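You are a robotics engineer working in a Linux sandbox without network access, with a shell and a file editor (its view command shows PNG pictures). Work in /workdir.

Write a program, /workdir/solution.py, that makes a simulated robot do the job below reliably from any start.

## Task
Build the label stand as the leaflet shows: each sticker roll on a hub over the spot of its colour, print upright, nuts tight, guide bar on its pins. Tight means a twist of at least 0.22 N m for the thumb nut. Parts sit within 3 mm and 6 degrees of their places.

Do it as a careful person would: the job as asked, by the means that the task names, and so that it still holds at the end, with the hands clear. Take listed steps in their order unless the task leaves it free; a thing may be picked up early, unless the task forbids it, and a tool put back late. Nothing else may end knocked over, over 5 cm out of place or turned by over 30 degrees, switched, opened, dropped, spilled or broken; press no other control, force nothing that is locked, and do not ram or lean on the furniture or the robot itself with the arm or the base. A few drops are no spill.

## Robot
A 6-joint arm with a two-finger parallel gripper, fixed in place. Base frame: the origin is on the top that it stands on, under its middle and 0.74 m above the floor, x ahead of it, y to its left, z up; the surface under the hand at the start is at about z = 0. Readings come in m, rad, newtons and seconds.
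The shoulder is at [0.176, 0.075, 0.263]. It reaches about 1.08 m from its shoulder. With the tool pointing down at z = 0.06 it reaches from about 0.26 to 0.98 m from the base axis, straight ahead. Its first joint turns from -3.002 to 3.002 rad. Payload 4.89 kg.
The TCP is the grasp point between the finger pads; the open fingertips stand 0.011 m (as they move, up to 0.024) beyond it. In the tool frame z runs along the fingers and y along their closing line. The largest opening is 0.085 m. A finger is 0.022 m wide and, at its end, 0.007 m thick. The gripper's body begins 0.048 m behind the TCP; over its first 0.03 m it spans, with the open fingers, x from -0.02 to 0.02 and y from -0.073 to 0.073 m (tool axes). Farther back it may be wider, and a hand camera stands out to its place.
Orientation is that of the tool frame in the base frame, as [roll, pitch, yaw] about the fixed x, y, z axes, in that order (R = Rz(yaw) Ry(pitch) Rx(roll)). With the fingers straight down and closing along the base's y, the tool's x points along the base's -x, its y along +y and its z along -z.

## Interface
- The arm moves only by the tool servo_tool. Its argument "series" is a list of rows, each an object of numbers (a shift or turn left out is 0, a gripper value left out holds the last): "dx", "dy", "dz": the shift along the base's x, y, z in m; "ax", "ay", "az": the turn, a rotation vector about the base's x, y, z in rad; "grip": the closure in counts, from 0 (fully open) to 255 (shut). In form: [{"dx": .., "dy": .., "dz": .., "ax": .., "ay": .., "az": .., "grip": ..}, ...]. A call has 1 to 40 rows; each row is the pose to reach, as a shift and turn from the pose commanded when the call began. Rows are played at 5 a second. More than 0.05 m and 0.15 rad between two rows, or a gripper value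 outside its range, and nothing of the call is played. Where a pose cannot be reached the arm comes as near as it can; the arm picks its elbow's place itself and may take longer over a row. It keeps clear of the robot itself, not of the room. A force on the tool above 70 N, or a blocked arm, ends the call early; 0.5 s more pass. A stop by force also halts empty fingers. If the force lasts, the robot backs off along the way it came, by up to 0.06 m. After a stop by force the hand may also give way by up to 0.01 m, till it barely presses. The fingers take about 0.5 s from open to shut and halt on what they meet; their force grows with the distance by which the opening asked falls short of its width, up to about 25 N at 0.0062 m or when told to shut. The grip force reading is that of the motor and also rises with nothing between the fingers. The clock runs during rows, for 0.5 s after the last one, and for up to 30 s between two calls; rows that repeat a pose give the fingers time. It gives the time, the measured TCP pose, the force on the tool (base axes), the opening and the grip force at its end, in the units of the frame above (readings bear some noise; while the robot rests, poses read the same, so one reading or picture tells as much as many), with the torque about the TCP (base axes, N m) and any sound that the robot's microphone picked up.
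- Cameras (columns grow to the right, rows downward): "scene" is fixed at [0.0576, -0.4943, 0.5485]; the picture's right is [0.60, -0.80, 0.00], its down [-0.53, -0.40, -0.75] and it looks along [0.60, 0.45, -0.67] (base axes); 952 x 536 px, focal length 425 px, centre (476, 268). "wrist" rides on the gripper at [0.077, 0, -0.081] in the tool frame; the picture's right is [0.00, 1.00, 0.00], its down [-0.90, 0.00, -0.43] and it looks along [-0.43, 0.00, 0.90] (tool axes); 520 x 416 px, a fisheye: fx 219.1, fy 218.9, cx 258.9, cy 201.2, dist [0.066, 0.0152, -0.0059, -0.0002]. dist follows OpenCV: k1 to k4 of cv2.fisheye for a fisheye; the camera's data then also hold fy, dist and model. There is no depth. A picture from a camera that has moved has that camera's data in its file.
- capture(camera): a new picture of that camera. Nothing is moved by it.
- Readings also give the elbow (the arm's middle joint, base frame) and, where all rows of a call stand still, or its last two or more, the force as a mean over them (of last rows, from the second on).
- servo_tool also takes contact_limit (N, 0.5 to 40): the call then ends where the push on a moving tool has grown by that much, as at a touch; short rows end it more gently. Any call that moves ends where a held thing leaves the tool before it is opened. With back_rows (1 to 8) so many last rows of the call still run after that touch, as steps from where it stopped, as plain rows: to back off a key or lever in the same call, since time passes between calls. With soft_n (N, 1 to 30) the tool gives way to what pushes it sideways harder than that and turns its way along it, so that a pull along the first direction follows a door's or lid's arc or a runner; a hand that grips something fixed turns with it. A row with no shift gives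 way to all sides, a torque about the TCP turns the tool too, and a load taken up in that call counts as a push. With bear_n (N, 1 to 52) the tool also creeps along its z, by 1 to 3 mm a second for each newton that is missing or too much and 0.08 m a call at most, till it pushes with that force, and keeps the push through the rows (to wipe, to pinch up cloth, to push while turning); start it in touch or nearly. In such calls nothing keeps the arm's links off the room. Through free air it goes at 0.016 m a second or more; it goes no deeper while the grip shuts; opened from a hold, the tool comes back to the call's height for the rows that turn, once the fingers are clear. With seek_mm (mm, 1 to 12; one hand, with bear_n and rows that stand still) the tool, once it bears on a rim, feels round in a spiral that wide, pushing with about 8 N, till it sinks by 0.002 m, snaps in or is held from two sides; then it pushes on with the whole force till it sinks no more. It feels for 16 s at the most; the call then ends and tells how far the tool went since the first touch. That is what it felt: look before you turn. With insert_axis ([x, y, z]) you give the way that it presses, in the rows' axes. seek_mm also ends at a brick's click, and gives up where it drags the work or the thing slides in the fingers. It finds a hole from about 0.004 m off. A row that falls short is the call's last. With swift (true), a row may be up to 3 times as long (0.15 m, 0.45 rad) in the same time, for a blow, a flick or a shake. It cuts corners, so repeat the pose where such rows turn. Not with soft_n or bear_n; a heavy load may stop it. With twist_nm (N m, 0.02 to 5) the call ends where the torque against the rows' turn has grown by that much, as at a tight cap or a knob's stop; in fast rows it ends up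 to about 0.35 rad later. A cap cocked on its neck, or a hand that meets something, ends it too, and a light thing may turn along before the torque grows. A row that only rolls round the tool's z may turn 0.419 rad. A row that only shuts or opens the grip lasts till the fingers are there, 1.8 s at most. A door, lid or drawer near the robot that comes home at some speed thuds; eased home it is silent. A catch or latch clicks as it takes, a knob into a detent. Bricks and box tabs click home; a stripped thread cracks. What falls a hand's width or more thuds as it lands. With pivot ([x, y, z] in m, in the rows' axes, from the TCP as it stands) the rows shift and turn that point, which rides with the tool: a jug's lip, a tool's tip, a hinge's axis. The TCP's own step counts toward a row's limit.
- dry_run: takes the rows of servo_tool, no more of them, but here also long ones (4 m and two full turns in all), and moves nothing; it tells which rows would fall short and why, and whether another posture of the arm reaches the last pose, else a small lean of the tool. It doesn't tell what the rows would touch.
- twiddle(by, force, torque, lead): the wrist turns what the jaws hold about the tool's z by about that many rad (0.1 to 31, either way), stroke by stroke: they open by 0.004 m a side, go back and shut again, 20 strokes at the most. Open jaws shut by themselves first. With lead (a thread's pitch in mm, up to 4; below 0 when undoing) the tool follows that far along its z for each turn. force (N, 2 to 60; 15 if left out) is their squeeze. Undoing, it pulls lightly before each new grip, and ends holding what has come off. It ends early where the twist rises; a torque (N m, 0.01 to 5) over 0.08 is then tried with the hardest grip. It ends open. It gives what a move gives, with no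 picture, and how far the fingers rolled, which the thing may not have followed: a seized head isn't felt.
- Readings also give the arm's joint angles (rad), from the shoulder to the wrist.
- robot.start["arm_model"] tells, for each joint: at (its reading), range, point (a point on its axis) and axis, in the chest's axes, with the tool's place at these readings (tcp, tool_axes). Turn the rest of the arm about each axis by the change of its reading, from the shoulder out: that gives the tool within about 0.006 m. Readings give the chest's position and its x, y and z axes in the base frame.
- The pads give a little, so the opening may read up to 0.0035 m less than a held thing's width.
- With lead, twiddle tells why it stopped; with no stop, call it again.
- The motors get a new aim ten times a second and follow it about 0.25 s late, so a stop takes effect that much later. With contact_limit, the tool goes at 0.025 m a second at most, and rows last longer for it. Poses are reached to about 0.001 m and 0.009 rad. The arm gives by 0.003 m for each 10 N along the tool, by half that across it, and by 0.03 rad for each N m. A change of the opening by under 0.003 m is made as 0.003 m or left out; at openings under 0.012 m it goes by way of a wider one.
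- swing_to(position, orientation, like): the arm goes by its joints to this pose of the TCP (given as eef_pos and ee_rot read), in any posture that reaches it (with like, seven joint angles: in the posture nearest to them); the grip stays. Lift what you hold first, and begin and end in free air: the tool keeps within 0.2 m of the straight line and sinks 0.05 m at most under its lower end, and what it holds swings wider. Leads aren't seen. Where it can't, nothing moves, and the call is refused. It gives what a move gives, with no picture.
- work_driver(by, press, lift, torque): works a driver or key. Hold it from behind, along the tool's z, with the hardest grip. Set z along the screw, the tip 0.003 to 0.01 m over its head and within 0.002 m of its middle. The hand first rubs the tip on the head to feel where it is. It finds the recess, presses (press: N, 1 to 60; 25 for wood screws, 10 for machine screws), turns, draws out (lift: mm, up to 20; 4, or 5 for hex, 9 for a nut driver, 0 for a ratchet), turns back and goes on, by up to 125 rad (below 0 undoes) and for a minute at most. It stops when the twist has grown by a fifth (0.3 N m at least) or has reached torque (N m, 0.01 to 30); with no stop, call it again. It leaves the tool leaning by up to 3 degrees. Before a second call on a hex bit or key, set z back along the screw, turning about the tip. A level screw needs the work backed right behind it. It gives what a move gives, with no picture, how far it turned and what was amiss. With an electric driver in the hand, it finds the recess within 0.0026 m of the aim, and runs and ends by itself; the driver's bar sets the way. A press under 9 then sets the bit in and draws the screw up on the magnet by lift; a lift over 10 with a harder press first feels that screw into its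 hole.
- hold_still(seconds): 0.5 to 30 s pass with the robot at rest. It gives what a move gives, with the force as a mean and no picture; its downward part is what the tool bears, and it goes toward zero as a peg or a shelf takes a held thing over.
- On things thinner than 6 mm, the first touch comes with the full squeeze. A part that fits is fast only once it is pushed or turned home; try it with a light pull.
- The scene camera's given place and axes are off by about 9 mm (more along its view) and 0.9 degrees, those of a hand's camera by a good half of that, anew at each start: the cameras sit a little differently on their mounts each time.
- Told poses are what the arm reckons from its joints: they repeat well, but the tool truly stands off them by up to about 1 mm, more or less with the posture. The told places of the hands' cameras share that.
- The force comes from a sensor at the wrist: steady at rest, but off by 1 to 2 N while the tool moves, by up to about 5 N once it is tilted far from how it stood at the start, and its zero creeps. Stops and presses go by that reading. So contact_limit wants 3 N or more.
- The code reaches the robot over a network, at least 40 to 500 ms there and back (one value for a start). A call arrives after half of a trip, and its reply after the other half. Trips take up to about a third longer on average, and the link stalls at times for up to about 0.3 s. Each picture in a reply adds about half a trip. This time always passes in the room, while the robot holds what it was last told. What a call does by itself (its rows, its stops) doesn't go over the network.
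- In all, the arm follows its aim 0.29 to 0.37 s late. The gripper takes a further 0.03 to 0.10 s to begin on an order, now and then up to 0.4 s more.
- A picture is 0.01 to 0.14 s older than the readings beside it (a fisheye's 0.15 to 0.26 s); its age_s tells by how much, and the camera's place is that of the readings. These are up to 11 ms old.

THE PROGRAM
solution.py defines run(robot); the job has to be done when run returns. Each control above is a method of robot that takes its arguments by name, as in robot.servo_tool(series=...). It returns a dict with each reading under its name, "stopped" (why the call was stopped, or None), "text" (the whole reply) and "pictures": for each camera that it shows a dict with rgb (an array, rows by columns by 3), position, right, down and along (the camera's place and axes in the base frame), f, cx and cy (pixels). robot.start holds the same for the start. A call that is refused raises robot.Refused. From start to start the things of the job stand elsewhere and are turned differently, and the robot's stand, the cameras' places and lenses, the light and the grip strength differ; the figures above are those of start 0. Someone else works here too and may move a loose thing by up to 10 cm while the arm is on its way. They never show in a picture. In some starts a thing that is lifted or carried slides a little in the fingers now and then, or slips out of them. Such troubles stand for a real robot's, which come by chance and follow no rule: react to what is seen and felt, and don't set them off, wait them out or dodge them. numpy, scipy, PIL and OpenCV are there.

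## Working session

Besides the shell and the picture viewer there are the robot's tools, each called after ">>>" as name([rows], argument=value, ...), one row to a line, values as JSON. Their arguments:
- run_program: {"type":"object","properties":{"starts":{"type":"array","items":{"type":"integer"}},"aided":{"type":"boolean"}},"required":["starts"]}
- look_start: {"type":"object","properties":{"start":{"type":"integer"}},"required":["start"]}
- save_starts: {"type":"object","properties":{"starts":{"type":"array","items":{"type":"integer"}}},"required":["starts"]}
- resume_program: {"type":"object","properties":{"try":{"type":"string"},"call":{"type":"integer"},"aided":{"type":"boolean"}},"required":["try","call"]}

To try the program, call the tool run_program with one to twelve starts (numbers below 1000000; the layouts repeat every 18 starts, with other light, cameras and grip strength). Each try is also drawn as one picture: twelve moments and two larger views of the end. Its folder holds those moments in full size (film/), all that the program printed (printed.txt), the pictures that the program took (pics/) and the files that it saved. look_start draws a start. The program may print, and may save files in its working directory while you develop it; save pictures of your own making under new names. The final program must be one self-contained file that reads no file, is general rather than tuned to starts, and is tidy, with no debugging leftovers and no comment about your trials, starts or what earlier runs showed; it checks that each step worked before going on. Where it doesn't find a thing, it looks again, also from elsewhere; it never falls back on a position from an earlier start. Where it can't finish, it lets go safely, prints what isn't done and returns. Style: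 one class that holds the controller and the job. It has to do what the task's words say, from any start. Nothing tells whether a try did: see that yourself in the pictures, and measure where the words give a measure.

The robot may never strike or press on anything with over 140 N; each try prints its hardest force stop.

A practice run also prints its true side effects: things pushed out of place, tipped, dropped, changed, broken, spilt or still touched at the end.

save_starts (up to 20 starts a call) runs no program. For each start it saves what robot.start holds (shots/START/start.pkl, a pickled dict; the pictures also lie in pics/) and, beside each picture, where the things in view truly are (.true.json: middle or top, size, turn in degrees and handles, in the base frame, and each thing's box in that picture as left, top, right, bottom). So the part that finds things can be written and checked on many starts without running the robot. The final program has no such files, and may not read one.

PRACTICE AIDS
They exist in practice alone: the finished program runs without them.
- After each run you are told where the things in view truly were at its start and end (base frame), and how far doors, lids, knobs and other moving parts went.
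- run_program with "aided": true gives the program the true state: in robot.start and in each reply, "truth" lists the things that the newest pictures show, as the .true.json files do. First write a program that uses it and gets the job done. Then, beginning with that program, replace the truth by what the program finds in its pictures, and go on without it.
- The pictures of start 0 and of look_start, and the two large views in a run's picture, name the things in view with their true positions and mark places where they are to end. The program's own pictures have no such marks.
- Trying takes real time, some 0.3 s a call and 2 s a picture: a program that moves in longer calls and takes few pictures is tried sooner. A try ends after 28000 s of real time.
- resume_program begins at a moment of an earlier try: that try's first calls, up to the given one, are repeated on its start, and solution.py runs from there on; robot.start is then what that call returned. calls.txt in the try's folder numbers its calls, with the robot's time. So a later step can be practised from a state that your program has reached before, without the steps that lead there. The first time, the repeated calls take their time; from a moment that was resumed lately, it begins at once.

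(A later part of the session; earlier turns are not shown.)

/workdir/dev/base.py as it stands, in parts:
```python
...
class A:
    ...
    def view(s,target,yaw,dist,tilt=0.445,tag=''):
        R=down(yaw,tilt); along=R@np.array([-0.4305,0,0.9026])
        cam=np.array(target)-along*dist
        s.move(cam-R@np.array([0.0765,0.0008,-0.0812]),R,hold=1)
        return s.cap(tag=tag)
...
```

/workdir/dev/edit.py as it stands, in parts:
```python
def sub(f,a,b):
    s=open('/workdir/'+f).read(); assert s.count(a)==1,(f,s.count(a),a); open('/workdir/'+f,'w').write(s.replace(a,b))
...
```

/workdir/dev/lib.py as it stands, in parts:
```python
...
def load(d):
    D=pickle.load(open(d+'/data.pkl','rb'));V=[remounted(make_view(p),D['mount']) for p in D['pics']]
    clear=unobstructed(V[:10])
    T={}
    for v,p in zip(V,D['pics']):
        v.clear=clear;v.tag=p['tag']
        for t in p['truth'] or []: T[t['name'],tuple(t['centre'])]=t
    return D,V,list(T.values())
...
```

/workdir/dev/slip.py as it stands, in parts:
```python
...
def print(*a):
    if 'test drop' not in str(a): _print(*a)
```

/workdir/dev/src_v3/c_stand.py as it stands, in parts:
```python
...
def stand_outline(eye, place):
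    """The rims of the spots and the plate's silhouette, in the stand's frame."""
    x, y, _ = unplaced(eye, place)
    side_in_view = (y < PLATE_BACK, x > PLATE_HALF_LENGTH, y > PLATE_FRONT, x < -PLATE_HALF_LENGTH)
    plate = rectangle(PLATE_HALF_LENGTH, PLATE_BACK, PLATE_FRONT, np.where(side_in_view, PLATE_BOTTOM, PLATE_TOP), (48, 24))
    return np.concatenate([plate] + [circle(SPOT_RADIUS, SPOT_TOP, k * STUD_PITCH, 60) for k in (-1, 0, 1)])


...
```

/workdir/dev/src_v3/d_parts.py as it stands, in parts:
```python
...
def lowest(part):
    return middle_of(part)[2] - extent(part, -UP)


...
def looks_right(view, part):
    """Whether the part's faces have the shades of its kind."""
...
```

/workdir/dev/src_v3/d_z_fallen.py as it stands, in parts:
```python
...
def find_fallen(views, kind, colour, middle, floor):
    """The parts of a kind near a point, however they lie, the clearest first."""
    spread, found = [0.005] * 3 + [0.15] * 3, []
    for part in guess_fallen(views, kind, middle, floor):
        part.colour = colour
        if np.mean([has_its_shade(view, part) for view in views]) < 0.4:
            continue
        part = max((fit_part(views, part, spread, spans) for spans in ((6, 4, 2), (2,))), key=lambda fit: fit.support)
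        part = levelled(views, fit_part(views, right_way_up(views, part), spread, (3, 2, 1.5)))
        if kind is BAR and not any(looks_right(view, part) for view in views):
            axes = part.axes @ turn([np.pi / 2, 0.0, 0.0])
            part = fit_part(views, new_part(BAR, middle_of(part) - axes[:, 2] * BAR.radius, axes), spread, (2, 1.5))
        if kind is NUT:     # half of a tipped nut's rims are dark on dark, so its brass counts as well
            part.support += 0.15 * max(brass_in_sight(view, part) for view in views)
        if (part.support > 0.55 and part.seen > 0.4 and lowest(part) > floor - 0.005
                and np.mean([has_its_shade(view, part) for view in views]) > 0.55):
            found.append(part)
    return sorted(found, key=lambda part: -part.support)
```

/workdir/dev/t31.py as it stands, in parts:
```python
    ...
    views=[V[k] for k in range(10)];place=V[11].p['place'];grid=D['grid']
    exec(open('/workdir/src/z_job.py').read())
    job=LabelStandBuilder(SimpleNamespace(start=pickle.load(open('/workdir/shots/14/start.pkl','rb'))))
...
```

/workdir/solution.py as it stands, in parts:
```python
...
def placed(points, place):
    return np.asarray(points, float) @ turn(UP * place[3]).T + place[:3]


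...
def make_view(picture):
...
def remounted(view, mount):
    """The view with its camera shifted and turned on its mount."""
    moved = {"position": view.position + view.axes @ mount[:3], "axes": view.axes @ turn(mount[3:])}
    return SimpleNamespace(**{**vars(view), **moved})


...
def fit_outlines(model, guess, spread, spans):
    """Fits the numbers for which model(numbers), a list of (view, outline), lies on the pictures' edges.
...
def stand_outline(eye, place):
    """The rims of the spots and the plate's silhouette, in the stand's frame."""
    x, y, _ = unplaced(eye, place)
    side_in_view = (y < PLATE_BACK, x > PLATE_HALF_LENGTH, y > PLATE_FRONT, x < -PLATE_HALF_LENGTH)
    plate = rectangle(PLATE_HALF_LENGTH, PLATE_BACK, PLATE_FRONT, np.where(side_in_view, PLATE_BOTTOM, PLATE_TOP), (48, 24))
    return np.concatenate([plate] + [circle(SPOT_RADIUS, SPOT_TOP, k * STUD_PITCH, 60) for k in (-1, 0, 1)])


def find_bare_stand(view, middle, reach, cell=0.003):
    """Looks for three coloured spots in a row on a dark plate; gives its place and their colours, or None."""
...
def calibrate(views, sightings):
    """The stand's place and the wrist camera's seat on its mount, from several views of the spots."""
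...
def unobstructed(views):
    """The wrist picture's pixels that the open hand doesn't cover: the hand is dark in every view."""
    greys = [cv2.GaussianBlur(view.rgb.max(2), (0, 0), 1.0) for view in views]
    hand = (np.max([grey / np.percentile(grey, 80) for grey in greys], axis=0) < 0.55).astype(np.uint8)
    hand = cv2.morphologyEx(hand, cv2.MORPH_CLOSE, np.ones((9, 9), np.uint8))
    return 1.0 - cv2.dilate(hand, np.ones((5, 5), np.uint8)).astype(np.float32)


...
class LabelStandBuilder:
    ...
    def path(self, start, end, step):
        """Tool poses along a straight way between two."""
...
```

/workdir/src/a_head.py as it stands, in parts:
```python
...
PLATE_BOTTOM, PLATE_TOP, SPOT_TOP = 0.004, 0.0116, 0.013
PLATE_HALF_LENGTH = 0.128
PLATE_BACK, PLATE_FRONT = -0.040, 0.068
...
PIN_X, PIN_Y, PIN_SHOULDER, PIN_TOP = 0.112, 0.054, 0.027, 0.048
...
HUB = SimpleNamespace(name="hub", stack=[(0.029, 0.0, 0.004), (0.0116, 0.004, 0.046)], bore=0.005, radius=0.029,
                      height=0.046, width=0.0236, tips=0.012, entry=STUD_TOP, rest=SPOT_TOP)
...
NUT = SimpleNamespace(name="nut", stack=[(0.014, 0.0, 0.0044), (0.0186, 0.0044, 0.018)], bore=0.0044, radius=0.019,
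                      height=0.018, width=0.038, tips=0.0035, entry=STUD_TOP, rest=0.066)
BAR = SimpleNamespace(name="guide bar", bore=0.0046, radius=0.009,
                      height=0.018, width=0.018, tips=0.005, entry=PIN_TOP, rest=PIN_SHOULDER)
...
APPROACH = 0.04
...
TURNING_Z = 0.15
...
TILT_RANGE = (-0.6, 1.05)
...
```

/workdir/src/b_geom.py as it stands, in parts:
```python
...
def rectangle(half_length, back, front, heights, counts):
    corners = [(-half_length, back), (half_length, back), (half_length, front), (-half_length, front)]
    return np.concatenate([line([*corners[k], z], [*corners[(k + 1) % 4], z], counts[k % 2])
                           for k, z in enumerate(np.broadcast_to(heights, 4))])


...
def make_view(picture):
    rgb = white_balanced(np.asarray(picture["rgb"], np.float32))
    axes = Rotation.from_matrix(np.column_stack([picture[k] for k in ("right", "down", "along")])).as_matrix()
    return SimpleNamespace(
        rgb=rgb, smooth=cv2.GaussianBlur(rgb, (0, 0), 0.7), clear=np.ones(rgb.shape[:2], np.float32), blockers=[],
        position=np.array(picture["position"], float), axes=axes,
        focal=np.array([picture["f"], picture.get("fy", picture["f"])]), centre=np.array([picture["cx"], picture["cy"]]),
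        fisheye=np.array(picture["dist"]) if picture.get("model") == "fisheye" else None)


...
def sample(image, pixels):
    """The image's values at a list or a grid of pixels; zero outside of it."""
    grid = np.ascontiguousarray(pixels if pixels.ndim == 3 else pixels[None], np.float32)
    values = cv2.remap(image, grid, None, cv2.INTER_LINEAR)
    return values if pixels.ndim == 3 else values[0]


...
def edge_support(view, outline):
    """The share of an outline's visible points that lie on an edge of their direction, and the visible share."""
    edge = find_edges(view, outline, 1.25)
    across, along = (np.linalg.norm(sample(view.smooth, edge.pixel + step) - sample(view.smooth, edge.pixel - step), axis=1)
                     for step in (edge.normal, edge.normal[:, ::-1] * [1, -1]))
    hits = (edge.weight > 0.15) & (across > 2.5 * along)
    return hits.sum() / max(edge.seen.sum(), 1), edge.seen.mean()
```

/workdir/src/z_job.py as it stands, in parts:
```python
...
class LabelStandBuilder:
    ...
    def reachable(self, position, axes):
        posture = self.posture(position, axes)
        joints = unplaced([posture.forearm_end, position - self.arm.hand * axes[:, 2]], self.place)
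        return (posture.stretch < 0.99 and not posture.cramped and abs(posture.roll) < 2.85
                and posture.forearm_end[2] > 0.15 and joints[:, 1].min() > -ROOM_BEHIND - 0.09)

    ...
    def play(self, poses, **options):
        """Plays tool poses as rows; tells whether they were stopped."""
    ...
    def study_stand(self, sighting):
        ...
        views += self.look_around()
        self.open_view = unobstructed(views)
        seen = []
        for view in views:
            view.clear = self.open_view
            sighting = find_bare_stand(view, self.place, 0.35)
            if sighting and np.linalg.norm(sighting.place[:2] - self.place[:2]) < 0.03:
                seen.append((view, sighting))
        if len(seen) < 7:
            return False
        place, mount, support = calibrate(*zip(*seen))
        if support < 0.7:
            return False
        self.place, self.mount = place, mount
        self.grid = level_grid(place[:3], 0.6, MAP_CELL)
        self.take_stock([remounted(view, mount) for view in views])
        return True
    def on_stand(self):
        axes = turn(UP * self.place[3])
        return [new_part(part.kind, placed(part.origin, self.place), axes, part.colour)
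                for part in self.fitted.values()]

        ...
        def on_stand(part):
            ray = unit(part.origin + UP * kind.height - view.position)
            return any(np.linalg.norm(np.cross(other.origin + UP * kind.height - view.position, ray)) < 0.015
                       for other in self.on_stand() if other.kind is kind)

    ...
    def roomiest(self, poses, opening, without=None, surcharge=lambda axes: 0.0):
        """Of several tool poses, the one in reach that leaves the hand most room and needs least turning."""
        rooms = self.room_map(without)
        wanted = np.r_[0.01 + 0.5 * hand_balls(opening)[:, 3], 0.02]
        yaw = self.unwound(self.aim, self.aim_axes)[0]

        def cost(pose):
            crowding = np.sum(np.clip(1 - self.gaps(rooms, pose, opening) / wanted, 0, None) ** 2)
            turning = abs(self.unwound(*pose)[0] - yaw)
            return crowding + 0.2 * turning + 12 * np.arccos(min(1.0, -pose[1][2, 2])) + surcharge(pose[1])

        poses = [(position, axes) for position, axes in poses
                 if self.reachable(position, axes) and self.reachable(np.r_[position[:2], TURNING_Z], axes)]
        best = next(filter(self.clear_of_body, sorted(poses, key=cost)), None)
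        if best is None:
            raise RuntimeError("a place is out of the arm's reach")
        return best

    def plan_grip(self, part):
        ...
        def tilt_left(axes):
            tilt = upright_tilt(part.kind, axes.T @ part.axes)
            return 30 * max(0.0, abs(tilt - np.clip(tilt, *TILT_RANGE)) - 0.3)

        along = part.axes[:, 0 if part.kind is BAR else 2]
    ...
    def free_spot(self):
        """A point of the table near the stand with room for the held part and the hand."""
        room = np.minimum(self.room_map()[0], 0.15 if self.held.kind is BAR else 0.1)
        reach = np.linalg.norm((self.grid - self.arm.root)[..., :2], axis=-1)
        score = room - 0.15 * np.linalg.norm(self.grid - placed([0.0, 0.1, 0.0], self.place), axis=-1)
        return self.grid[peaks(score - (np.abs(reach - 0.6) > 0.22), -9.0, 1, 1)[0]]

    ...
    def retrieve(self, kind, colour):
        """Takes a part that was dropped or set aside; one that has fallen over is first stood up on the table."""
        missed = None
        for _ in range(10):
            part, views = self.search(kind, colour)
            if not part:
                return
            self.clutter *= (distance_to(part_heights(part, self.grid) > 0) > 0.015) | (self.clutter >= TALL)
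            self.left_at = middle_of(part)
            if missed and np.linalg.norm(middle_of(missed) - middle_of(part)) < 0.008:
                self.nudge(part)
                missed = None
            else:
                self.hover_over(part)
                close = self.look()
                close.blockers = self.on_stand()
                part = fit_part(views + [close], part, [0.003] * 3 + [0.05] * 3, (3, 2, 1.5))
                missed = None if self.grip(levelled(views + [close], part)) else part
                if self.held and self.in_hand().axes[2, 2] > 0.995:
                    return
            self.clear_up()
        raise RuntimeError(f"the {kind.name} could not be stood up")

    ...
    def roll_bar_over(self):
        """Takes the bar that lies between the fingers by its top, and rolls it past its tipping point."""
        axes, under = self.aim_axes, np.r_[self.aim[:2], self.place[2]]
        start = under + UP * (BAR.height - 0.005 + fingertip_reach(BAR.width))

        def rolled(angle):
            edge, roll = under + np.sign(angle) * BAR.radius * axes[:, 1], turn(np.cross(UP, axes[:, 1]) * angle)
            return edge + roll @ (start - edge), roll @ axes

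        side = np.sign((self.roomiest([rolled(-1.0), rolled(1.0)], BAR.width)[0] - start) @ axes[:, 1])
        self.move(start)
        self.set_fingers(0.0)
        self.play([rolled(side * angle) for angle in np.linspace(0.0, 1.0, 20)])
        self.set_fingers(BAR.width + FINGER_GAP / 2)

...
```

View /workdir/view/a.png

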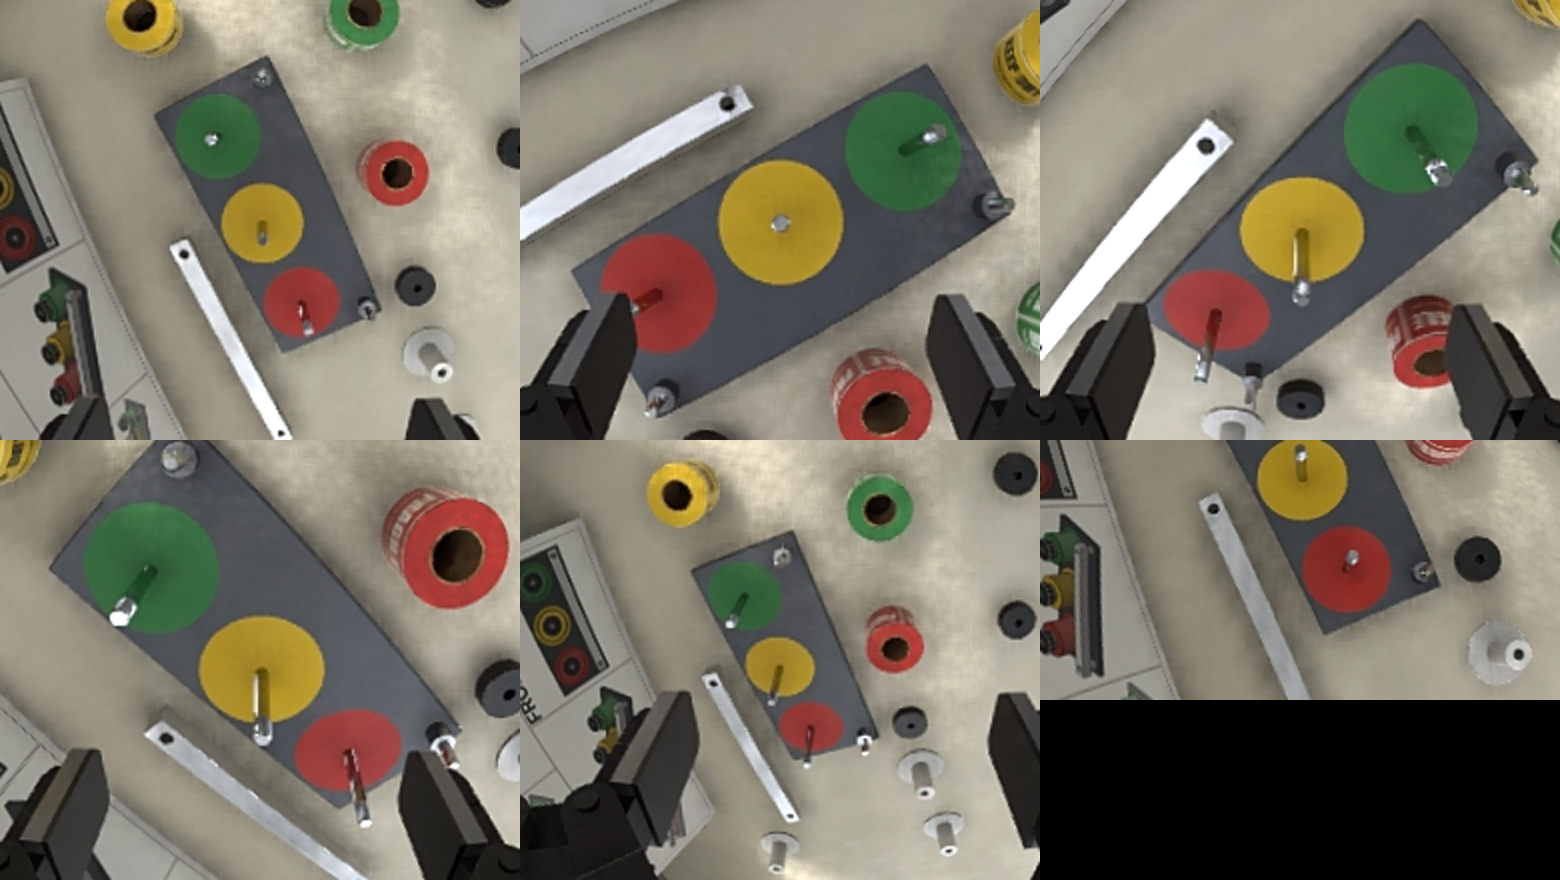

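```bash
cd /workdir && cat > /tmp/t.py <<'E'
import pickle,cv2,numpy as np,sys
sys.path.insert(0,'/workdir')
from solution import *
np.set_printoptions(precision=4,suppress=True,linewidth=200)
d=pickle.load(open('runs/031_start209/data.pkl','rb'))
last=None
for i in range(74,130):
    t=[t['centre'][:2] for t in d['pics'][i]['truth'] if t['name'] in('thumb nut','label stand base')]
    if len(t)==4 and t!=last: print(i,d['pics'][i]['n'],t);last=t
del d
for r in ('031_start236','031_start209','030_start254','031_start278','031_start240','030_start90','031_start217'):
    d=pickle.load(open(f'runs/{r}/data.pkl','rb'))
    P=[p for p in d['pics'] if p['rgb'].shape[0]==416][:10];pl=d['pics'][-1]['place'];del d
    views=[make_view(p) for p in P]
    ov=unobstructed(views);seen=[]
    for v in views:
        v.clear=ov;s=find_bare_stand(v,pl,.35)
        if s: seen.append((v,s))
    place,mount,sup=calibrate(*zip(*seen));print(r,len(seen),place,mount,round(sup,2))
    outlines=[stand_outline(v.position,place) for v in views]
    model=lambda n:[(remounted(v,n[4:]),placed(o,n[:4])) for v,o in zip(views,outlines)]
    print('      all   ',fit_outlines(model,np.r_[place,mount],[0.03, 0.03, 0.003, 0.1] + [0.005] * 3 + [0.012] * 3,(5,3,2,1.5)))
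E
python3 /tmp/t.py
```

```text
74 309 [[0.339, -0.669], [0.281, -0.608], [0.222, -0.546], [0.291, -0.598]]
75 321 [[0.34, -0.669], [0.281, -0.608], [0.222, -0.546], [0.291, -0.598]]
113 506 [[0.34, -0.669], [0.28, -0.608], [0.221, -0.547], [0.29, -0.598]]
031_start236 6 [ 0.6297 -0.284  -0.0001 -0.0013] [-0.0007  0.0001 -0.0037 -0.0055  0.0058 -0.0049] 0.95
      all    [ 0.6297 -0.284  -0.0003 -0.     -0.0008  0.0002 -0.0037 -0.0053  0.0065 -0.0061]
031_start209 8 [ 0.2802 -0.6106  0.0001 -0.7853] [ 0.0019  0.0024 -0.0046 -0.0029 -0.0028  0.0124] 0.94
      all    [ 0.2802 -0.6106  0.0001 -0.7846  0.0019  0.0024 -0.0047 -0.0028 -0.0027  0.0116]
030_start254 8 [ 0.63   -0.284   0.0002 -0.    ] [-0.0015  0.0044 -0.0132 -0.0033  0.0065 -0.0014] 0.93
      all    [ 0.6299 -0.284   0.0002  0.0004 -0.0014  0.0047 -0.0134 -0.0025  0.0061 -0.0019]
031_start278 8 [ 0.2849  0.5794 -0.0001  1.5705] [-0.001   0.0064  0.0075 -0.0117  0.004   0.0002] 0.91
      all    [ 0.2849  0.5794 -0.0002  1.5692 -0.0008  0.0067  0.0074 -0.0106  0.0033  0.0013]
031_start240 8 [ 0.5297 -0.2837 -0.     -0.0002] [-0.0011  0.007   0.005  -0.0023 -0.0004 -0.0029] 0.95
      all    [ 0.5296 -0.2837 -0.      0.0002 -0.001   0.0071  0.0049 -0.0019 -0.0007 -0.0034]
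030_start90 10 [ 0.7296 -0.234   0.      0.0001] [ 0.     -0.0009  0.0004 -0.0056 -0.0002  0.0058] 0.95
      all    [ 0.7296 -0.234   0.      0.0001  0.     -0.0009  0.0004 -0.0056 -0.0002  0.0058]
031_start217 8 [ 0.6304 -0.2332 -0.      0.001 ] [-0.0014  0.0044  0.0003  0.0001  0.0074 -0.0024] 0.94
      all    [ 0.6304 -0.2332 -0.      0.0016 -0.0014  0.0045  0.0002  0.0005  0.0073 -0.0029]
```

```bash
cd /workdir && python3 - <<'E'
exec(open('dev/edit.py').read())
J='src/z_job.py'
sub(J,"if len(seen) < 7:","if len(seen) < 4:")
sub(J,'''        missed = None
        for _ in range(10):
''','''        known = [part for part in self.loose + self.on_stand() if part.kind is kind and part.colour == colour]
        if len(known) >= (3 if kind in (HUB, NUT) else 1):
            return
        missed = None
        for _ in range(10):
''')
sub(J,'''        poses = [(position, axes) for position, axes in poses
                 if self.reachable(position, axes) and self.reachable(np.r_[position[:2], TURNING_Z], axes)]
        best = next(filter(self.clear_of_body, sorted(poses, key=cost)), None)
''','''        def in_reach(pose):
            position, axes = pose
            above = [np.r_[(position - back * axes[:, 2])[:2], TURNING_Z] for back in (0.0, APPROACH)]
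            return all(self.reachable(point, axes) for point in [position, *above])

        best = next(filter(self.clear_of_body, sorted(filter(in_reach, poses), key=cost)), None)
''')
sub(J,'''            return 30 * max(0.0, abs(tilt - np.clip(tilt, *TILT_RANGE)) - 0.3)
''','''            return 30 * (abs(tilt) if part.kind is BAR else max(0.0, abs(tilt - np.clip(tilt, *TILT_RANGE)) - 0.3))
''')
sub(J,"self.play([rolled(side * angle) for angle in np.linspace(0.0, 1.0, 20)])","self.play([rolled(side * angle) for angle in np.linspace(0.0, 0.95, 20)], contact_limit=25.0)")
sub('src/d_z_fallen.py','''        if kind is BAR and not any(looks_right(view, part) for view in views):
''','''        under_pins = lowest(part) < floor + PIN_SHOULDER / 2
        if kind is BAR and under_pins and not any(looks_right(view, part) for view in views):
''')
E
grep -A4 "> roll_bar_over" runs/0*/log.txt | grep -E " -?[45][0-9]\.[0-9]\] F" | cut -c1-170; cat dev/drop.py dev/quick.py; awk 'length>120{print FILENAME": "FNR": "length}' src/*.py
```

```text
runs/019_start7/log.txt-  #61 t119.8 servo  [730.9 -25.   28.3] [-0.2 -0.1 57.1] F [0.9, 1.0, -0.7] op 0.018  
runs/019_start7/log.txt-  #62 t121.2 servo  [730.9 -25.1  28.8] [-0.2 -0.1 57.2] F [0.4, 1.0, 1.3] op 0.0244  
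runs/019_start7/log.txt-  #99 t195.3 servo  [731.8 -25.5  27.8] [ 0.8  0.3 57.5] F [0.3, 0.8, 0.8] op 0.018  
runs/019_start7/log.txt-  #100 t196.6 servo  [731.8 -25.3  28.2] [ 0.9  0.3 57.4] F [0.9, 1.7, 1.1] op 0.0248  
runs/020_start14/log.txt-  #814 t1626.7 servo  [537.2 -54.2  27.3] [-179.7    0.   -57.2] F [0.2, -0.7, 0.2] op 0.018  
runs/020_start14/log.txt-  #815 t1628.0 servo  [536.4 -54.3  27.7] [-179.8    0.   -57.2] F [1.9, -1.2, 2.1] op 0.0248  
runs/020_start14/log.txt-  #848 t1698.0 servo  [520.7 -48.4  27.2] [-0.   0.1 57.5] F [-0.4, -1.4, 0.4] op 0.018  
runs/020_start14/log.txt-  #849 t1699.3 servo  [520.8 -48.4  27.7] [-0.   0.  57.6] F [0.4, -0.7, 2.3] op 0.0248  
runs/020_start7/log.txt-  #805 t1593.0 servo  [732.9 -41.3  28. ] [-0.5 -0.2 57.1] F [0.9, 0.8, -1.1] op 0.018  
runs/020_start7/log.txt-  #806 t1594.2 servo  [733.  -41.4  28.5] [-0.5 -0.2 57.3] F [1.2, 0.9, 1.1] op 0.0248  
runs/020_start7/log.txt-  #838 t1661.3 servo  [735.1 -41.5  27.7] [ 0.1  0.2 57.2] F [0.6, 1.2, -0.3] op 0.018  
runs/020_start7/log.txt-  #839 t1662.6 servo  [735.2 -41.5  28.2] [ 0.1  0.2 57.2] F [1.2, 1.4, 1.1] op 0.0248  
runs/023_start71/log.txt-  #549 t1206.5 servo  [869.2 -85.8  27.1] [-0.3 -0.3 57.5] F [-2.2, 1.3, 1.2] op 0.018  
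runs/023_start71/log.txt-  #550 t1208.2 servo  [870.  -85.8  28.1] [-0.4 -0.2 57.5] F [-2.6, 0.9, 3.9] op 0.0244  
runs/031_start209/log.txt-  #499 t1398.8 servo  [ 325.8 -435.3   32.8] [-46.5  -0.1  49.6] F [6.5, -1.2, 2.2] op 0.018 stopped in row 20: the force on the tool passed its
runs/031_start209/log.txt-  #533 t1472.2 servo  [ 345.  -346.6   27.7] [-46.8  -0.1  57.4] F [4.6, -2.4, 2.9] op 0.018  {'stops so far': '1, the hardest at 88 N'}
runs/031_start209/log.txt-  #534 t1473.6 servo  [ 344.9 -346.7   28.2] [-46.9  -0.1  57.4] F [4.8, -3.1, 4.7] op 0.0245  {'stops so far': '1, the hardest at 88 N'}
runs/031_start209/log.txt-  #634 t1681.4 servo  [ 343.8 -345.9   27.4] [-43.6   1.   57.4] F [3.5, -2.6, 2.1] op 0.018  {'stops so far': '1, the hardest at 88 N'}
runs/031_start209/log.txt-  #635 t1682.8 servo  [ 343.7 -345.9   27.9] [-43.6   1.   57.4] F [4.2, -2.0, 5.1] op 0.0245  {'stops so far': '1, the hardest at 88 N'}
runs/031_start209/log.txt-  #668 t1756.3 servo  [ 346.2 -346.2   27.2] [-44.3   0.7  57.3] F [3.4, -2.1, 2.4] op 0.018  {'stops so far': '1, the hardest at 88 N'}
runs/031_start209/log.txt-  #669 t1757.6 servo  [ 346.3 -346.2   27.7] [-44.3   0.6  57.3] F [4.0, -1.8, 4.6] op 0.0245  {'stops so far': '1, the hardest at 88 N'}

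# ======================= development only: lets parts fall near the stand, to exercise the recovery
_rng=np.random.default_rng()
_line_up=LabelStandBuilder.line_up;_done=set()
def _dropping(self,seat):
    k=self.held.kind;key=(k.name,round(seat[0],3))
    if key not in _done and (k is BAR or _rng.random()<0.7):
        _done.add(key);a=_rng.uniform(0,2*np.pi);d=_rng.uniform(0.012,0.07)*np.array([np.cos(a),np.sin(a),0])
        if k is BAR: d=turn(UP*self.place[3])@[_rng.uniform(-.03,.03),_rng.uniform(-.11,0.02),0]
        self.move(self.aim+d);_log('DROP',k.name,d.round(3));self.held,self.left_at=None,self.position;self.set_fingers(self.reading["opening"]+0.02);self.robot.hold_still(seconds=1.0)
        raise RuntimeError('test drop')
    _done.add(key)
    return _line_up(self,seat)
LabelStandBuilder.line_up=_dropping
_print=print
def print(*a):
    if 'test drop' not in str(a): _print(*a)

# development only: skips the tightening and lays the bar on its side once
_hos=LabelStandBuilder.height_on_stand
def _fake(self,point): self._fake=True
def _hos2(self,*a):
    if getattr(self,'_fake',False): self._fake=False;return 0.0
    return _hos(self,*a)
LabelStandBuilder.tighten=_fake;LabelStandBuilder.height_on_stand=_hos2
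_fetch=LabelStandBuilder.fetch
def _fetch2(self,kind,colour):
    _fetch(self,kind,colour)
    if kind is BAR and not getattr(self,'_tipped',False):
        self._tipped=True;h=self.held;c=middle_of(h);h.axes=h.axes@turn([np.pi/2,0,0]);h.origin=c-h.axes[:,2]*.009;self.set_down();raise RuntimeError('test drop')
LabelStandBuilder.fetch=_fetch2
src/b_geom.py: 70: 121
src/b_geom.py: 175: 124
src/c_stand.py: 11: 124
```

```bash
cd /workdir && python3 - <<'E'
exec(open('dev/edit.py').read())
J='src/z_job.py'
sub(J,"contact_limit=25.0)","contact_limit=15.0)")
sub(J,"0.15 if self.held.kind is BAR else 0.1)","0.2 if self.held.kind is BAR else 0.1)")
sub('src/d_z_fallen.py','''        under_pins = lowest(part) < floor + PIN_SHOULDER / 2
        if kind is BAR and under_pins and not any(looks_right(view, part) for view in views):
''','''        # A bar that shows no dark bores lies on its side, unless it is high enough to have the pins in them.
        if kind is BAR and lowest(part) < floor + 0.02 and not any(looks_right(view, part) for view in views):
''')
sub('src/b_geom.py','''        position=np.array(picture["position"], float), axes=axes,
        focal=np.array([picture["f"], picture.get("fy", picture["f"])]), centre=np.array([picture["cx"], picture["cy"]]),
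''','''        position=np.array(picture["position"], float), axes=axes, centre=np.array([picture["cx"], picture["cy"]]),
        focal=np.array([picture["f"], picture.get("fy", picture["f"])]),
''')
sub('src/b_geom.py','''    across, along = (np.linalg.norm(sample(view.smooth, edge.pixel + step) - sample(view.smooth, edge.pixel - step), axis=1)
                     for step in (edge.normal, edge.normal[:, ::-1] * [1, -1]))
''','''    across, along = np.linalg.norm([sample(view.smooth, edge.pixel + step) - sample(view.smooth, edge.pixel - step)
                                    for step in (edge.normal, edge.normal[:, ::-1] * [1, -1])], axis=2)
''')
sub('src/c_stand.py','''    plate = rectangle(PLATE_HALF_LENGTH, PLATE_BACK, PLATE_FRONT, np.where(side_in_view, PLATE_BOTTOM, PLATE_TOP), (48, 24))
''','''    heights = np.where(side_in_view, PLATE_BOTTOM, PLATE_TOP)
    plate = rectangle(PLATE_HALF_LENGTH, PLATE_BACK, PLATE_FRONT, heights, (48, 24))
''')
E
awk 'length>120{print FILENAME": "FNR": "length}' src/*.py; ./build.sh dev/trace.py dev/drop.py dev/quick.py
```

```text
built
```

>>> run_program(starts=[209,236,260,229,249,286], aided=true)

```text
start 209: the program ran to its end; ended at 4066 s after 1909 calls; force stops 0; side effects: none; picture: runs/032_start209/film.png
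truly, at the start (base frame, m): roll hub middle [0.492, -0.692, 0.023], turned -105.0 degrees; sticker roll middle [0.468, -0.472, 0.02], turned -102.0 degrees; roll hub middle [0.357, -0.887, 0.023], turned 133.0 degrees; sticker roll middle [0.08, -0.565, 0.02], turned -172.0 degrees; roll hub middle [0.535, -0.601, 0.023], turned 29.0 degrees; sticker roll middle [0.17, -0.453, 0.02], turned -50.0 degrees; guide bar middle [0.228, -0.745, 0.009], turned -36.0 degrees; thumb nut middle [0.435, -0.869, 0.009], turned 138.0 degrees; thumb nut middle [0.271, -0.363, 0.009], turned 7.0 degrees; thumb nut middle [0.182, -0.346, 0.009], turned 156.0 degrees; battery pack middle [-0.028, -0.431, 0.011], turned 131.0 degrees; leaflet middle [0.068, -0.8, 0.133], turned 134.0 degrees; battery pack middle [-0.088, -0.371, 0.011], turned 134.0 degrees; handheld scanner middle [0.078, -0.339, 0.011], turned 136.0 degrees; handheld scanner middle [0.018, -0.279, 0.011], turned 137.0 degrees
truly, at the end (base frame, m): roll hub middle [0.279, -0.612, 0.036], turned -103.0 degrees; sticker roll middle [0.34, -0.671, 0.037], turned -131.0 degrees; roll hub middle [0.339, -0.67, 0.036], turned 154.0 degrees; sticker roll middle [0.278, -0.612, 0.037], turned -41.0 degrees; roll hub middle [0.218, -0.552, 0.036], turned -167.0 degrees; sticker roll middle [0.218, -0.552, 0.037], turned -77.0 degrees; guide bar middle [0.202, -0.62, 0.009], turned -45.0 degrees; thumb nut middle [0.34, -0.671, 0.075], turned 118.0 degrees; thumb nut middle [0.279, -0.611, 0.075], turned 8.0 degrees; thumb nut middle [0.218, -0.552, 0.075], turned 169.0 degrees; label stand base middle [0.288, -0.601, 0.037], turned 136.0 degrees; leaflet middle [0.068, -0.8, 0.133], turned 134.0 degrees; battery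 pack middle [-0.028, -0.431, 0.011], turned 131.0 degrees; handheld scanner middle [0.078, -0.339, 0.011], turned 136.0 degrees; handheld scanner middle [0.018, -0.279, 0.011], turned 137.0 degrees; battery pack middle [-0.088, -0.371, 0.011], turned 134.0 degrees
Step for the guide bar: the guide bar could not be stood up.
Step for the guide bar: the guide bar could not be stood up.
Step for the guide bar: the guide bar could not be stood up.
Step for the guide bar: the guide bar could not be stood up.
Not done: guide bar

start 236: the program ran to its end; ended at 1944 s after 970 calls; force stops 0; side effects: none; picture: runs/032_start236/film.png
truly, at the start (base frame, m): roll hub middle [0.961, -0.183, 0.023], turned -17.0 degrees; sticker roll middle [0.633, -0.163, 0.02], turned 178.0 degrees; roll hub middle [0.92, -0.42, 0.023], turned -21.0 degrees; sticker roll middle [0.432, -0.29, 0.02], turned 88.0 degrees; roll hub middle [0.83, -0.185, 0.023], turned 157.0 degrees; sticker roll middle [0.505, -0.136, 0.02], turned -7.0 degrees; guide bar middle [0.734, -0.363, 0.009], turned -2.0 degrees; thumb nut middle [0.518, -0.01, 0.009], turned 58.0 degrees; thumb nut middle [0.662, -0.038, 0.009], turned -32.0 degrees; thumb nut middle [0.748, -0.177, 0.009], turned -105.0 degrees; label stand base middle [0.63, -0.27, 0.037], turned -180.0 degrees; handheld scanner middle [0.295, -0.235, 0.011], turned -179.0 degrees
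truly, at the end (base frame, m): roll hub middle [0.63, -0.284, 0.036], turned -18.0 degrees; sticker roll middle [0.715, -0.285, 0.037], turned 168.0 degrees; roll hub middle [0.715, -0.284, 0.036], turned -100.0 degrees; sticker roll middle [0.631, -0.284, 0.037], turned 42.0 degrees; roll hub middle [0.545, -0.284, 0.036], turned 160.0 degrees; sticker roll middle [0.544, -0.284, 0.037], turned -33.0 degrees; guide bar middle [0.63, -0.23, 0.036], turned 0.0 degrees; thumb nut middle [0.545, -0.284, 0.075], turned -54.0 degrees; thumb nut middle [0.63, -0.284, 0.075], turned -42.0 degrees; thumb nut middle [0.715, -0.284, 0.075], turned -104.0 degrees; label stand base middle [0.63, -0.27, 0.037], turned -180.0 degrees; leaflet middle [0.602, -0.537, 0.133], turned 171.0 degrees
Step for the roll: the roll slipped out of the fingers.
Step for the guide bar: the guide bar slipped out of the fingers.
The label stand is built.

start 260: the program ran to its end; ended at 4013 s after 1778 calls; force stops 0; side effects: none; picture: runs/032_start260/film.png
truly, at the start (base frame, m): roll hub middle [0.181, 0.761, 0.023], turned 93.0 degrees; sticker roll middle [0.062, 0.483, 0.02], turned 40.0 degrees; roll hub middle [0.07, 0.646, 0.023], turned 64.0 degrees; sticker roll middle [0.485, 0.315, 0.02], turned 4.0 degrees; roll hub middle [0.393, 0.861, 0.023], turned 71.0 degrees; sticker roll middle [0.06, 0.324, 0.02], turned 174.0 degrees; guide bar middle [0.352, 0.495, 0.009], turned -90.0 degrees; thumb nut middle [0.18, 0.886, 0.009], turned -158.0 degrees; thumb nut middle [0.048, 0.737, 0.009], turned -56.0 degrees; thumb nut middle [0.162, 0.38, 0.009], turned 7.0 degrees; handheld scanner middle [0.235, 0.245, 0.011], turned -89.0 degrees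; battery pack middle [0.375, 0.235, 0.011], turned -94.0 degrees; label stand base middle [0.27, 0.58, 0.037], turned -90.0 degrees; handheld scanner middle [0.235, 0.16, 0.011], turned -88.0 degrees; battery pack middle [0.375, 0.15, 0.011], turned -91.0 degrees; leaflet middle [0.564, 0.58, 0.133], turned -90.0 degrees
truly, at the end (base frame, m): roll hub middle [0.283, 0.579, 0.036], turned 93.0 degrees; sticker roll middle [0.283, 0.664, 0.037], turned -163.0 degrees; roll hub middle [0.284, 0.495, 0.036], turned -115.0 degrees; sticker roll middle [0.284, 0.58, 0.037], turned 5.0 degrees; roll hub middle [0.283, 0.665, 0.036], turned -87.0 degrees; sticker roll middle [0.283, 0.495, 0.037], turned -108.0 degrees; guide bar middle [0.351, 0.487, 0.009], turned -90.0 degrees; thumb nut middle [0.284, 0.665, 0.075], turned -35.0 degrees; thumb nut middle [0.284, 0.58, 0.075], turned -57.0 degrees; thumb nut middle [0.284, 0.495, 0.075], turned 7.0 degrees; label stand base middle [0.27, 0.58, 0.037], turned -90.0 degrees; handheld scanner middle [0.235, 0.245, 0.011], turned -89.0 degrees; battery pack middle [0.375, 0.235, 0.011], turned -94.0 degrees; leaflet middle [0.564, 0.58, 0.133], turned -90.0 degrees; handheld scanner middle [0.235, 0.16, 0.011], turned -88.0 degrees; battery pack middle [0.375, 0.15, 0.011], turned -91.0 degrees
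Step for the roll: the roll slipped out of the fingers.
Step for the guide bar: the guide bar could not be taken.
Step for the guide bar: the guide bar could not be stood up.
Step for the guide bar: the guide bar could not be stood up.
Step for the guide bar: the guide bar could not be stood up.
Step for the guide bar: the guide bar could not be stood up.
Step for the guide bar: the guide bar could not be stood up.
Not done: guide bar

start 229: the program ran to its end; ended at 2067 s after 998 calls; force stops 0; side effects: none; picture: runs/032_start229/film.png
truly, at the start (base frame, m): roll hub middle [0.885, -0.309, 0.023], turned 18.0 degrees; sticker roll middle [0.714, -0.143, 0.02], turned -118.0 degrees; roll hub middle [0.812, -0.074, 0.023], turned -5.0 degrees; sticker roll middle [0.422, -0.193, 0.02], turned 88.0 degrees; roll hub middle [0.999, -0.207, 0.023], turned -36.0 degrees; sticker roll middle [0.493, -0.476, 0.02], turned -159.0 degrees; guide bar middle [0.644, -0.381, 0.009], turned -10.0 degrees; thumb nut middle [0.584, -0.125, 0.009], turned -172.0 degrees; thumb nut middle [0.824, -0.385, 0.009], turned 101.0 degrees; thumb nut middle [0.863, -0.186, 0.009], turned -16.0 degrees; handheld scanner middle [0.345, -0.235, 0.011], turned -179.0 degrees; handheld scanner middle [0.26, -0.235, 0.011], turned -178.0 degrees; label stand base middle [0.68, -0.27, 0.037], turned -180.0 degrees
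truly, at the end (base frame, m): roll hub middle [0.679, -0.284, 0.036], turned 18.0 degrees; sticker roll middle [0.765, -0.283, 0.037], turned -180.0 degrees; roll hub middle [0.594, -0.283, 0.036], turned -6.0 degrees; sticker roll middle [0.678, -0.283, 0.037], turned 115.0 degrees; roll hub middle [0.764, -0.284, 0.036], turned -123.0 degrees; sticker roll middle [0.594, -0.283, 0.037], turned -116.0 degrees; guide bar middle [0.679, -0.23, 0.036], turned 0.0 degrees; thumb nut middle [0.594, -0.283, 0.075], turned 101.0 degrees; thumb nut middle [0.764, -0.284, 0.075], turned -47.0 degrees; thumb nut middle [0.679, -0.283, 0.075], turned 165.0 degrees; label stand base middle [0.679, -0.269, 0.037], turned 180.0 degrees; leaflet middle [0.771, -0.567, 0.133], turned 179.0 degrees
The label stand is built.

start 249: the program ran to its end; ended at 4106 s after 1695 calls; force stops 0; side effects: none; picture: runs/032_start249/film.png
truly, at the start (base frame, m): roll hub middle [0.875, -0.245, 0.023], turned 71.0 degrees; sticker roll middle [0.57, -0.119, 0.02], turned -15.0 degrees; roll hub middle [0.77, -0.114, 0.023], turned -54.0 degrees; sticker roll middle [0.488, -0.381, 0.02], turned -45.0 degrees; roll hub middle [0.978, -0.312, 0.023], turned 83.0 degrees; sticker roll middle [0.473, -0.113, 0.02], turned -21.0 degrees; guide bar middle [0.672, -0.399, 0.009], turned 166.0 degrees; thumb nut middle [0.997, -0.205, 0.009], turned 80.0 degrees; thumb nut middle [0.65, -0.15, 0.009], turned -47.0 degrees; thumb nut middle [0.494, -0.272, 0.009], turned 49.0 degrees; handheld scanner middle [0.345, -0.235, 0.011], turned -179.0 degrees
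truly, at the end (base frame, m): roll hub middle [0.679, -0.284, 0.036], turned -5.0 degrees; sticker roll middle [0.764, -0.286, 0.037], turned 60.0 degrees; roll hub middle [0.594, -0.284, 0.036], turned -54.0 degrees; sticker roll middle [0.678, -0.284, 0.037], turned -55.0 degrees; roll hub middle [0.764, -0.285, 0.036], turned 84.0 degrees; sticker roll middle [0.595, -0.285, 0.037], turned 30.0 degrees; guide bar middle [0.707, -0.232, 0.024], turned -13.0 degrees; thumb nut middle [0.764, -0.284, 0.075], turned 180.0 degrees; thumb nut middle [0.679, -0.284, 0.075], turned 163.0 degrees; thumb nut middle [0.594, -0.284, 0.075], turned 46.0 degrees; label stand base middle [0.679, -0.27, 0.037], turned 180.0 degrees; leaflet middle [0.672, -0.565, 0.133], turned -178.0 degrees
Step for the hub: the hub slipped out of the fingers.
While setting a part down, the roll slipped out of the fingers.
Step for the guide bar: the guide bar slipped out of the fingers.
Step for the guide bar: the guide bar could not be stood up.
Step for the guide bar: the guide bar could not be stood up.
Step for the guide bar: the guide bar could not be stood up.
Not done: guide bar

start 286: the program ran to its end; ended at 2980 s after 1463 calls; force stops 0; side effects: none; picture: runs/032_start286/film.png
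truly, at the start (base frame, m): roll hub middle [0.777, -0.101, 0.023], turned -174.0 degrees; sticker roll middle [0.454, -0.316, 0.02], turned -100.0 degrees; roll hub middle [0.905, -0.153, 0.023], turned -47.0 degrees; sticker roll middle [0.362, -0.366, 0.02], turned -3.0 degrees; roll hub middle [0.859, -0.29, 0.023], turned 120.0 degrees; sticker roll middle [0.45, -0.098, 0.02], turned -100.0 degrees; guide bar middle [0.651, -0.307, 0.009], turned 178.0 degrees; thumb nut middle [0.658, -0.041, 0.009], turned 81.0 degrees; thumb nut middle [0.372, -0.136, 0.009], turned 65.0 degrees; thumb nut middle [0.699, -0.103, 0.009], turned 159.0 degrees; label stand base middle [0.63, -0.22, 0.037], turned -180.0 degrees; handheld scanner middle [0.295, -0.185, 0.011], turned -179.0 degrees
truly, at the end (base frame, m): roll hub middle [0.545, -0.234, 0.036], turned -168.0 degrees; sticker roll middle [0.715, -0.233, 0.037], turned 28.0 degrees; roll hub middle [0.715, -0.234, 0.036], turned -60.0 degrees; sticker roll middle [0.629, -0.233, 0.037], turned 172.0 degrees; roll hub middle [0.629, -0.234, 0.036], turned 139.0 degrees; sticker roll middle [0.545, -0.234, 0.037], turned -105.0 degrees; guide bar middle [0.636, -0.149, 0.009], turned 179.0 degrees; thumb nut middle [0.63, -0.234, 0.075], turned 162.0 degrees; thumb nut middle [0.545, -0.234, 0.075], turned 64.0 degrees; thumb nut middle [0.715, -0.234, 0.075], turned -65.0 degrees; label stand base middle [0.63, -0.22, 0.037], turned -180.0 degrees
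While setting a part down, the nut slipped out of the fingers.
Step for the guide bar: the guide bar slipped out of the fingers.
Step for the guide bar: the guide bar slipped out of the fingers.
Step for the guide bar: the guide bar could not be stood up.
Step for the guide bar: the guide bar could not be stood up.
Step for the guide bar: the guide bar could not be stood up.
Not done: guide bar
```

```bash
cd /workdir && for s in 209 260 249 286; do f=runs/032_start$s/log.txt; echo "== $s"; n=$(grep -n "> fit guide" $f | head -1 | cut -d: -f1); awk -v n=$n 'NR>=n {print NR": "$0}' $f | grep -E "= search|!! fit|DROP|> nudge|> roll_bar|> set_down|> fetch" | sed -e "s/, \[, , \]\]//; s/guide bar//; s/(' nut'[^)]*)//g; s/('roll'[^)]*)//g; s/(' hub'[^)]*)//g; s/  */ /g" | cut -c1-130 | head -19; done
```

```text
== 209
1105: > fetch None
1120: > set_down
1126: > roll_bar_over
1132: !! fit test drop
1152: = search [ o[ 341.8 -453.8 8.2] z[ 0.695 0.718 -0.029] s0.90 TRUE [(' bar', [0.348, -0.447, 0.009], 90)]
1168: > set_down
1174: > roll_bar_over
1190: = search [ o[ 347.2 -448.1 -1.2] z[0. 0. 1.] s0.94 TRUE [(' bar', [0.347, -0.448, 0.009], 180)]
1212: DROP [-0.075 -0.067 0. ]
1215: !! fit test drop
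1234: = search [ o[ 225.6 -654. 8.8] z[ 0.715 0.699 -0.012] s0.95 TRUE [(' bar', [0.231, -0.648, 0.009], 90), , , ]
1259: = search [ o[ 225.6 -654.1 8.1] z[ 0.715 0.699 -0.023] s0.95 TRUE [(' bar', [0.231, -0.648, 0.009], 90), , , ]
1260: > nudge o[ 225.6 -654.1 8.1] z[ 0.715 0.699 -0.023] s0.95
1279: = search [ o[ 195.9 -626.8 9. ] z[ 0.706 0.707 -0.043] s0.94 TRUE [(' bar', [0.202, -0.62, 0.009], 90), , , ]
1308: = search [ o[ 195.9 -626.9 9. ] z[ 0.707 0.707 -0.032] s0.94 TRUE [(' bar', [0.202, -0.62, 0.009], 90), , , ]
1309: > nudge o[ 195.9 -626.9 9. ] z[ 0.707 0.707 -0.032] s0.94
1330: = search [ o[ 195.9 -626.5 9.5] z[ 0.707 0.707 -0.027] s0.94 TRUE [(' bar', [0.202, -0.62, 0.009], 90), , , ]
1357: = search [ o[ 195.8 -626.8 9.4] z[ 0.706 0.707 -0.035] s0.94 TRUE [(' bar', [0.202, -0.62, 0.009], 90), , , ]
1358: > nudge o[ 195.8 -626.8 9.4] z[ 0.706 0.707 -0.035] s0.94
== 260
854: > fetch None
955: !! fit the could not be taken
973: = search [ o[351.1 487. -0.4] z[ 0. -0. 1.] s0.95 TRUE [(' bar', [0.351, 0.487, 0.009], 0), , ]
998: = search [ o[351. 486.8 -0.2] z[ 0. -0. 1.] s0.94 TRUE [(' bar', [0.351, 0.487, 0.009], 0), , ]
999: > nudge o[351. 486.8 -0.2] z[ 0. -0. 1.] s0.94
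1018: = search [ o[351.2 487. 0. ] z[ 0. -0. 1.] s0.95 TRUE [(' bar', [0.351, 0.487, 0.009], 0), , ]
1043: = search [ o[350.9 487. -0.1] z[ 0. -0. 1.] s0.94 TRUE [(' bar', [0.351, 0.487, 0.009], 0), , ]
1044: > nudge o[350.9 487. -0.1] z[ 0. -0. 1.] s0.94
1063: = search [ o[351. 486.8 -0.2] z[ 0. -0. 1.] s0.92 TRUE [(' bar', [0.351, 0.487, 0.009], 0), , ]
1088: = search [ o[351.1 487. -0.4] z[ 0. -0. 1.] s0.94 TRUE [(' bar', [0.351, 0.487, 0.009], 0), , ]
1089: > nudge o[351.1 487. -0.4] z[ 0. -0. 1.] s0.94
1108: = search [ o[351.1 486.9 -0.2] z[ 0. -0. 1.] s0.97 TRUE [(' bar', [0.351, 0.487, 0.009], 0), , ]
1133: = search [ o[351.1 487. -0.1] z[ 0. -0. 1.] s0.96 TRUE [(' bar', [0.351, 0.487, 0.009], 0), , ]
1134: > nudge o[351.1 487. -0.1] z[ 0. -0. 1.] s0.96
1153: = search [ o[351.1 487. -0.2] z[ 0. -0. 1.] s0.94 TRUE [(' bar', [0.351, 0.487, 0.009], 0), , ]
1178: = search [ o[351. 487. 0.3] z[ 0. -0. 1.] s0.94 TRUE [(' bar', [0.351, 0.487, 0.009], 0), , ]
1179: > nudge o[351. 487. 0.3] z[ 0. -0. 1.] s0.94
1191: !! fit the could not be stood up
1209: = search [ o[351. 487.3 -0. ] z[ 0. -0. 1.] s0.95 TRUE [(' bar', [0.351, 0.487, 0.009], 0), , ]
== 249
1098: > fetch None
1111: > set_down
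1117: > roll_bar_over
1123: !! fit test drop
1142: = search [ o[765.4 -60. 8.1] z[-0.003 -1. 0.01 ] s0.90 TRUE [(' bar', [0.764, -0.069, 0.009], 90)]
1158: > set_down
1164: > roll_bar_over
1180: = search [ o[764.3 -68.2 -0.5] z[-0. 0. 1.] s0.91 TRUE [(' bar', [0.764, -0.068, 0.009], 180)]
1202: !! fit the slipped out of the fingers
1221: = search [ o[ 692. -175.1 8.9] z[ 0.092 -0.996 -0.009] s0.88 TRUE [(' bar', [0.692, -0.183, 0.009], 90), , , ]
1238: > set_down
1245: > roll_bar_over
1261: = search [ o[766. -68.1 -0.8] z[-0. -0. 1.] s0.89 TRUE [(' bar', [0.765, -0.068, 0.009], 0)]
1283: DROP [ 0.024 -0.022 0. ]
1286: !! fit test drop
1305: = search [ o[ 704.4 -244.2 24.3] z[ 0.192 0.963 -0.188] s0.85 TRUE [(' bar', [0.706, -0.235, 0.024], 105), , , ]
1332: = search [ o[ 704.9 -243.3 24.8] z[ 0.203 0.96 -0.194] s0.88 TRUE [(' bar', [0.706, -0.234, 0.024], 105), , , ]
1333: > nudge o[ 704.9 -243.3 24.8] z[ 0.203 0.96 -0.194] s0.88
1352: = search [ o[ 704.9 -242.7 24. ] z[ 0.211 0.961 -0.177] s0.87 TRUE [(' bar', [0.706, -0.234, 0.024], 105), , , ]
== 286
954: > fetch None
969: > set_down
972: !! fit the slipped out of the fingers
992: = search [ o[ 651. -311.7 -0.9] z[-0. 0. 1.] s0.96 TRUE [(' bar', [0.651, -0.312, 0.009], 0), , , ]
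1010: !! fit the slipped out of the fingers
1036: = search [ o[ 650.9 -311.6 -0.9] z[-0. -0. 1.] s0.96 TRUE [(' bar', [0.651, -0.312, 0.009], 0), , , ]
1060: DROP [0.007 0.006 0. ]
1063: !! fit test drop
1089: = search [ o[ 635.8 -148.5 -0.7] z[-0. 0. 1.] s0.95 TRUE [(' bar', [0.636, -0.149, 0.009], 180), , , ]
1114: = search [ o[ 635.7 -148.4 -0.7] z[-0. 0. 1.] s0.97 TRUE [(' bar', [0.636, -0.149, 0.009], 180), , , ]
1115: > nudge o[ 635.7 -148.4 -0.7] z[-0. 0. 1.] s0.97
1134: = search [ o[ 635.7 -148.4 -0.5] z[-0. 0. 1.] s0.95 TRUE [(' bar', [0.636, -0.149, 0.009], 180), , , ]
1159: = search [ o[ 635.8 -148.5 -1. ] z[-0. 0. 1.] s0.96 TRUE [(' bar', [0.636, -0.149, 0.009], 180), , , ]
1160: > nudge o[ 635.8 -148.5 -1. ] z[-0. 0. 1.] s0.96
1179: = search [ o[ 635.9 -148.5 -0.6] z[-0. 0. 1.] s0.95 TRUE [(' bar', [0.636, -0.149, 0.009], 180), , , ]
1204: = search [ o[ 635.8 -148.4 -1. ] z[-0. 0. 1.] s0.95 TRUE [(' bar', [0.636, -0.149, 0.009], 180), , , ]
1205: > nudge o[ 635.8 -148.4 -1. ] z[-0. 0. 1.] s0.95
1224: = search [ o[ 635.8 -148.4 -0.4] z[-0. 0. 1.] s0.96 TRUE [(' bar', [0.636, -0.149, 0.009], 180), , , ]
1249: = search [ o[ 635.9 -148.6 -0.3] z[-0. 0. 1.] s0.95 TRUE [(' bar', [0.636, -0.149, 0.009], 180), , , ]
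```

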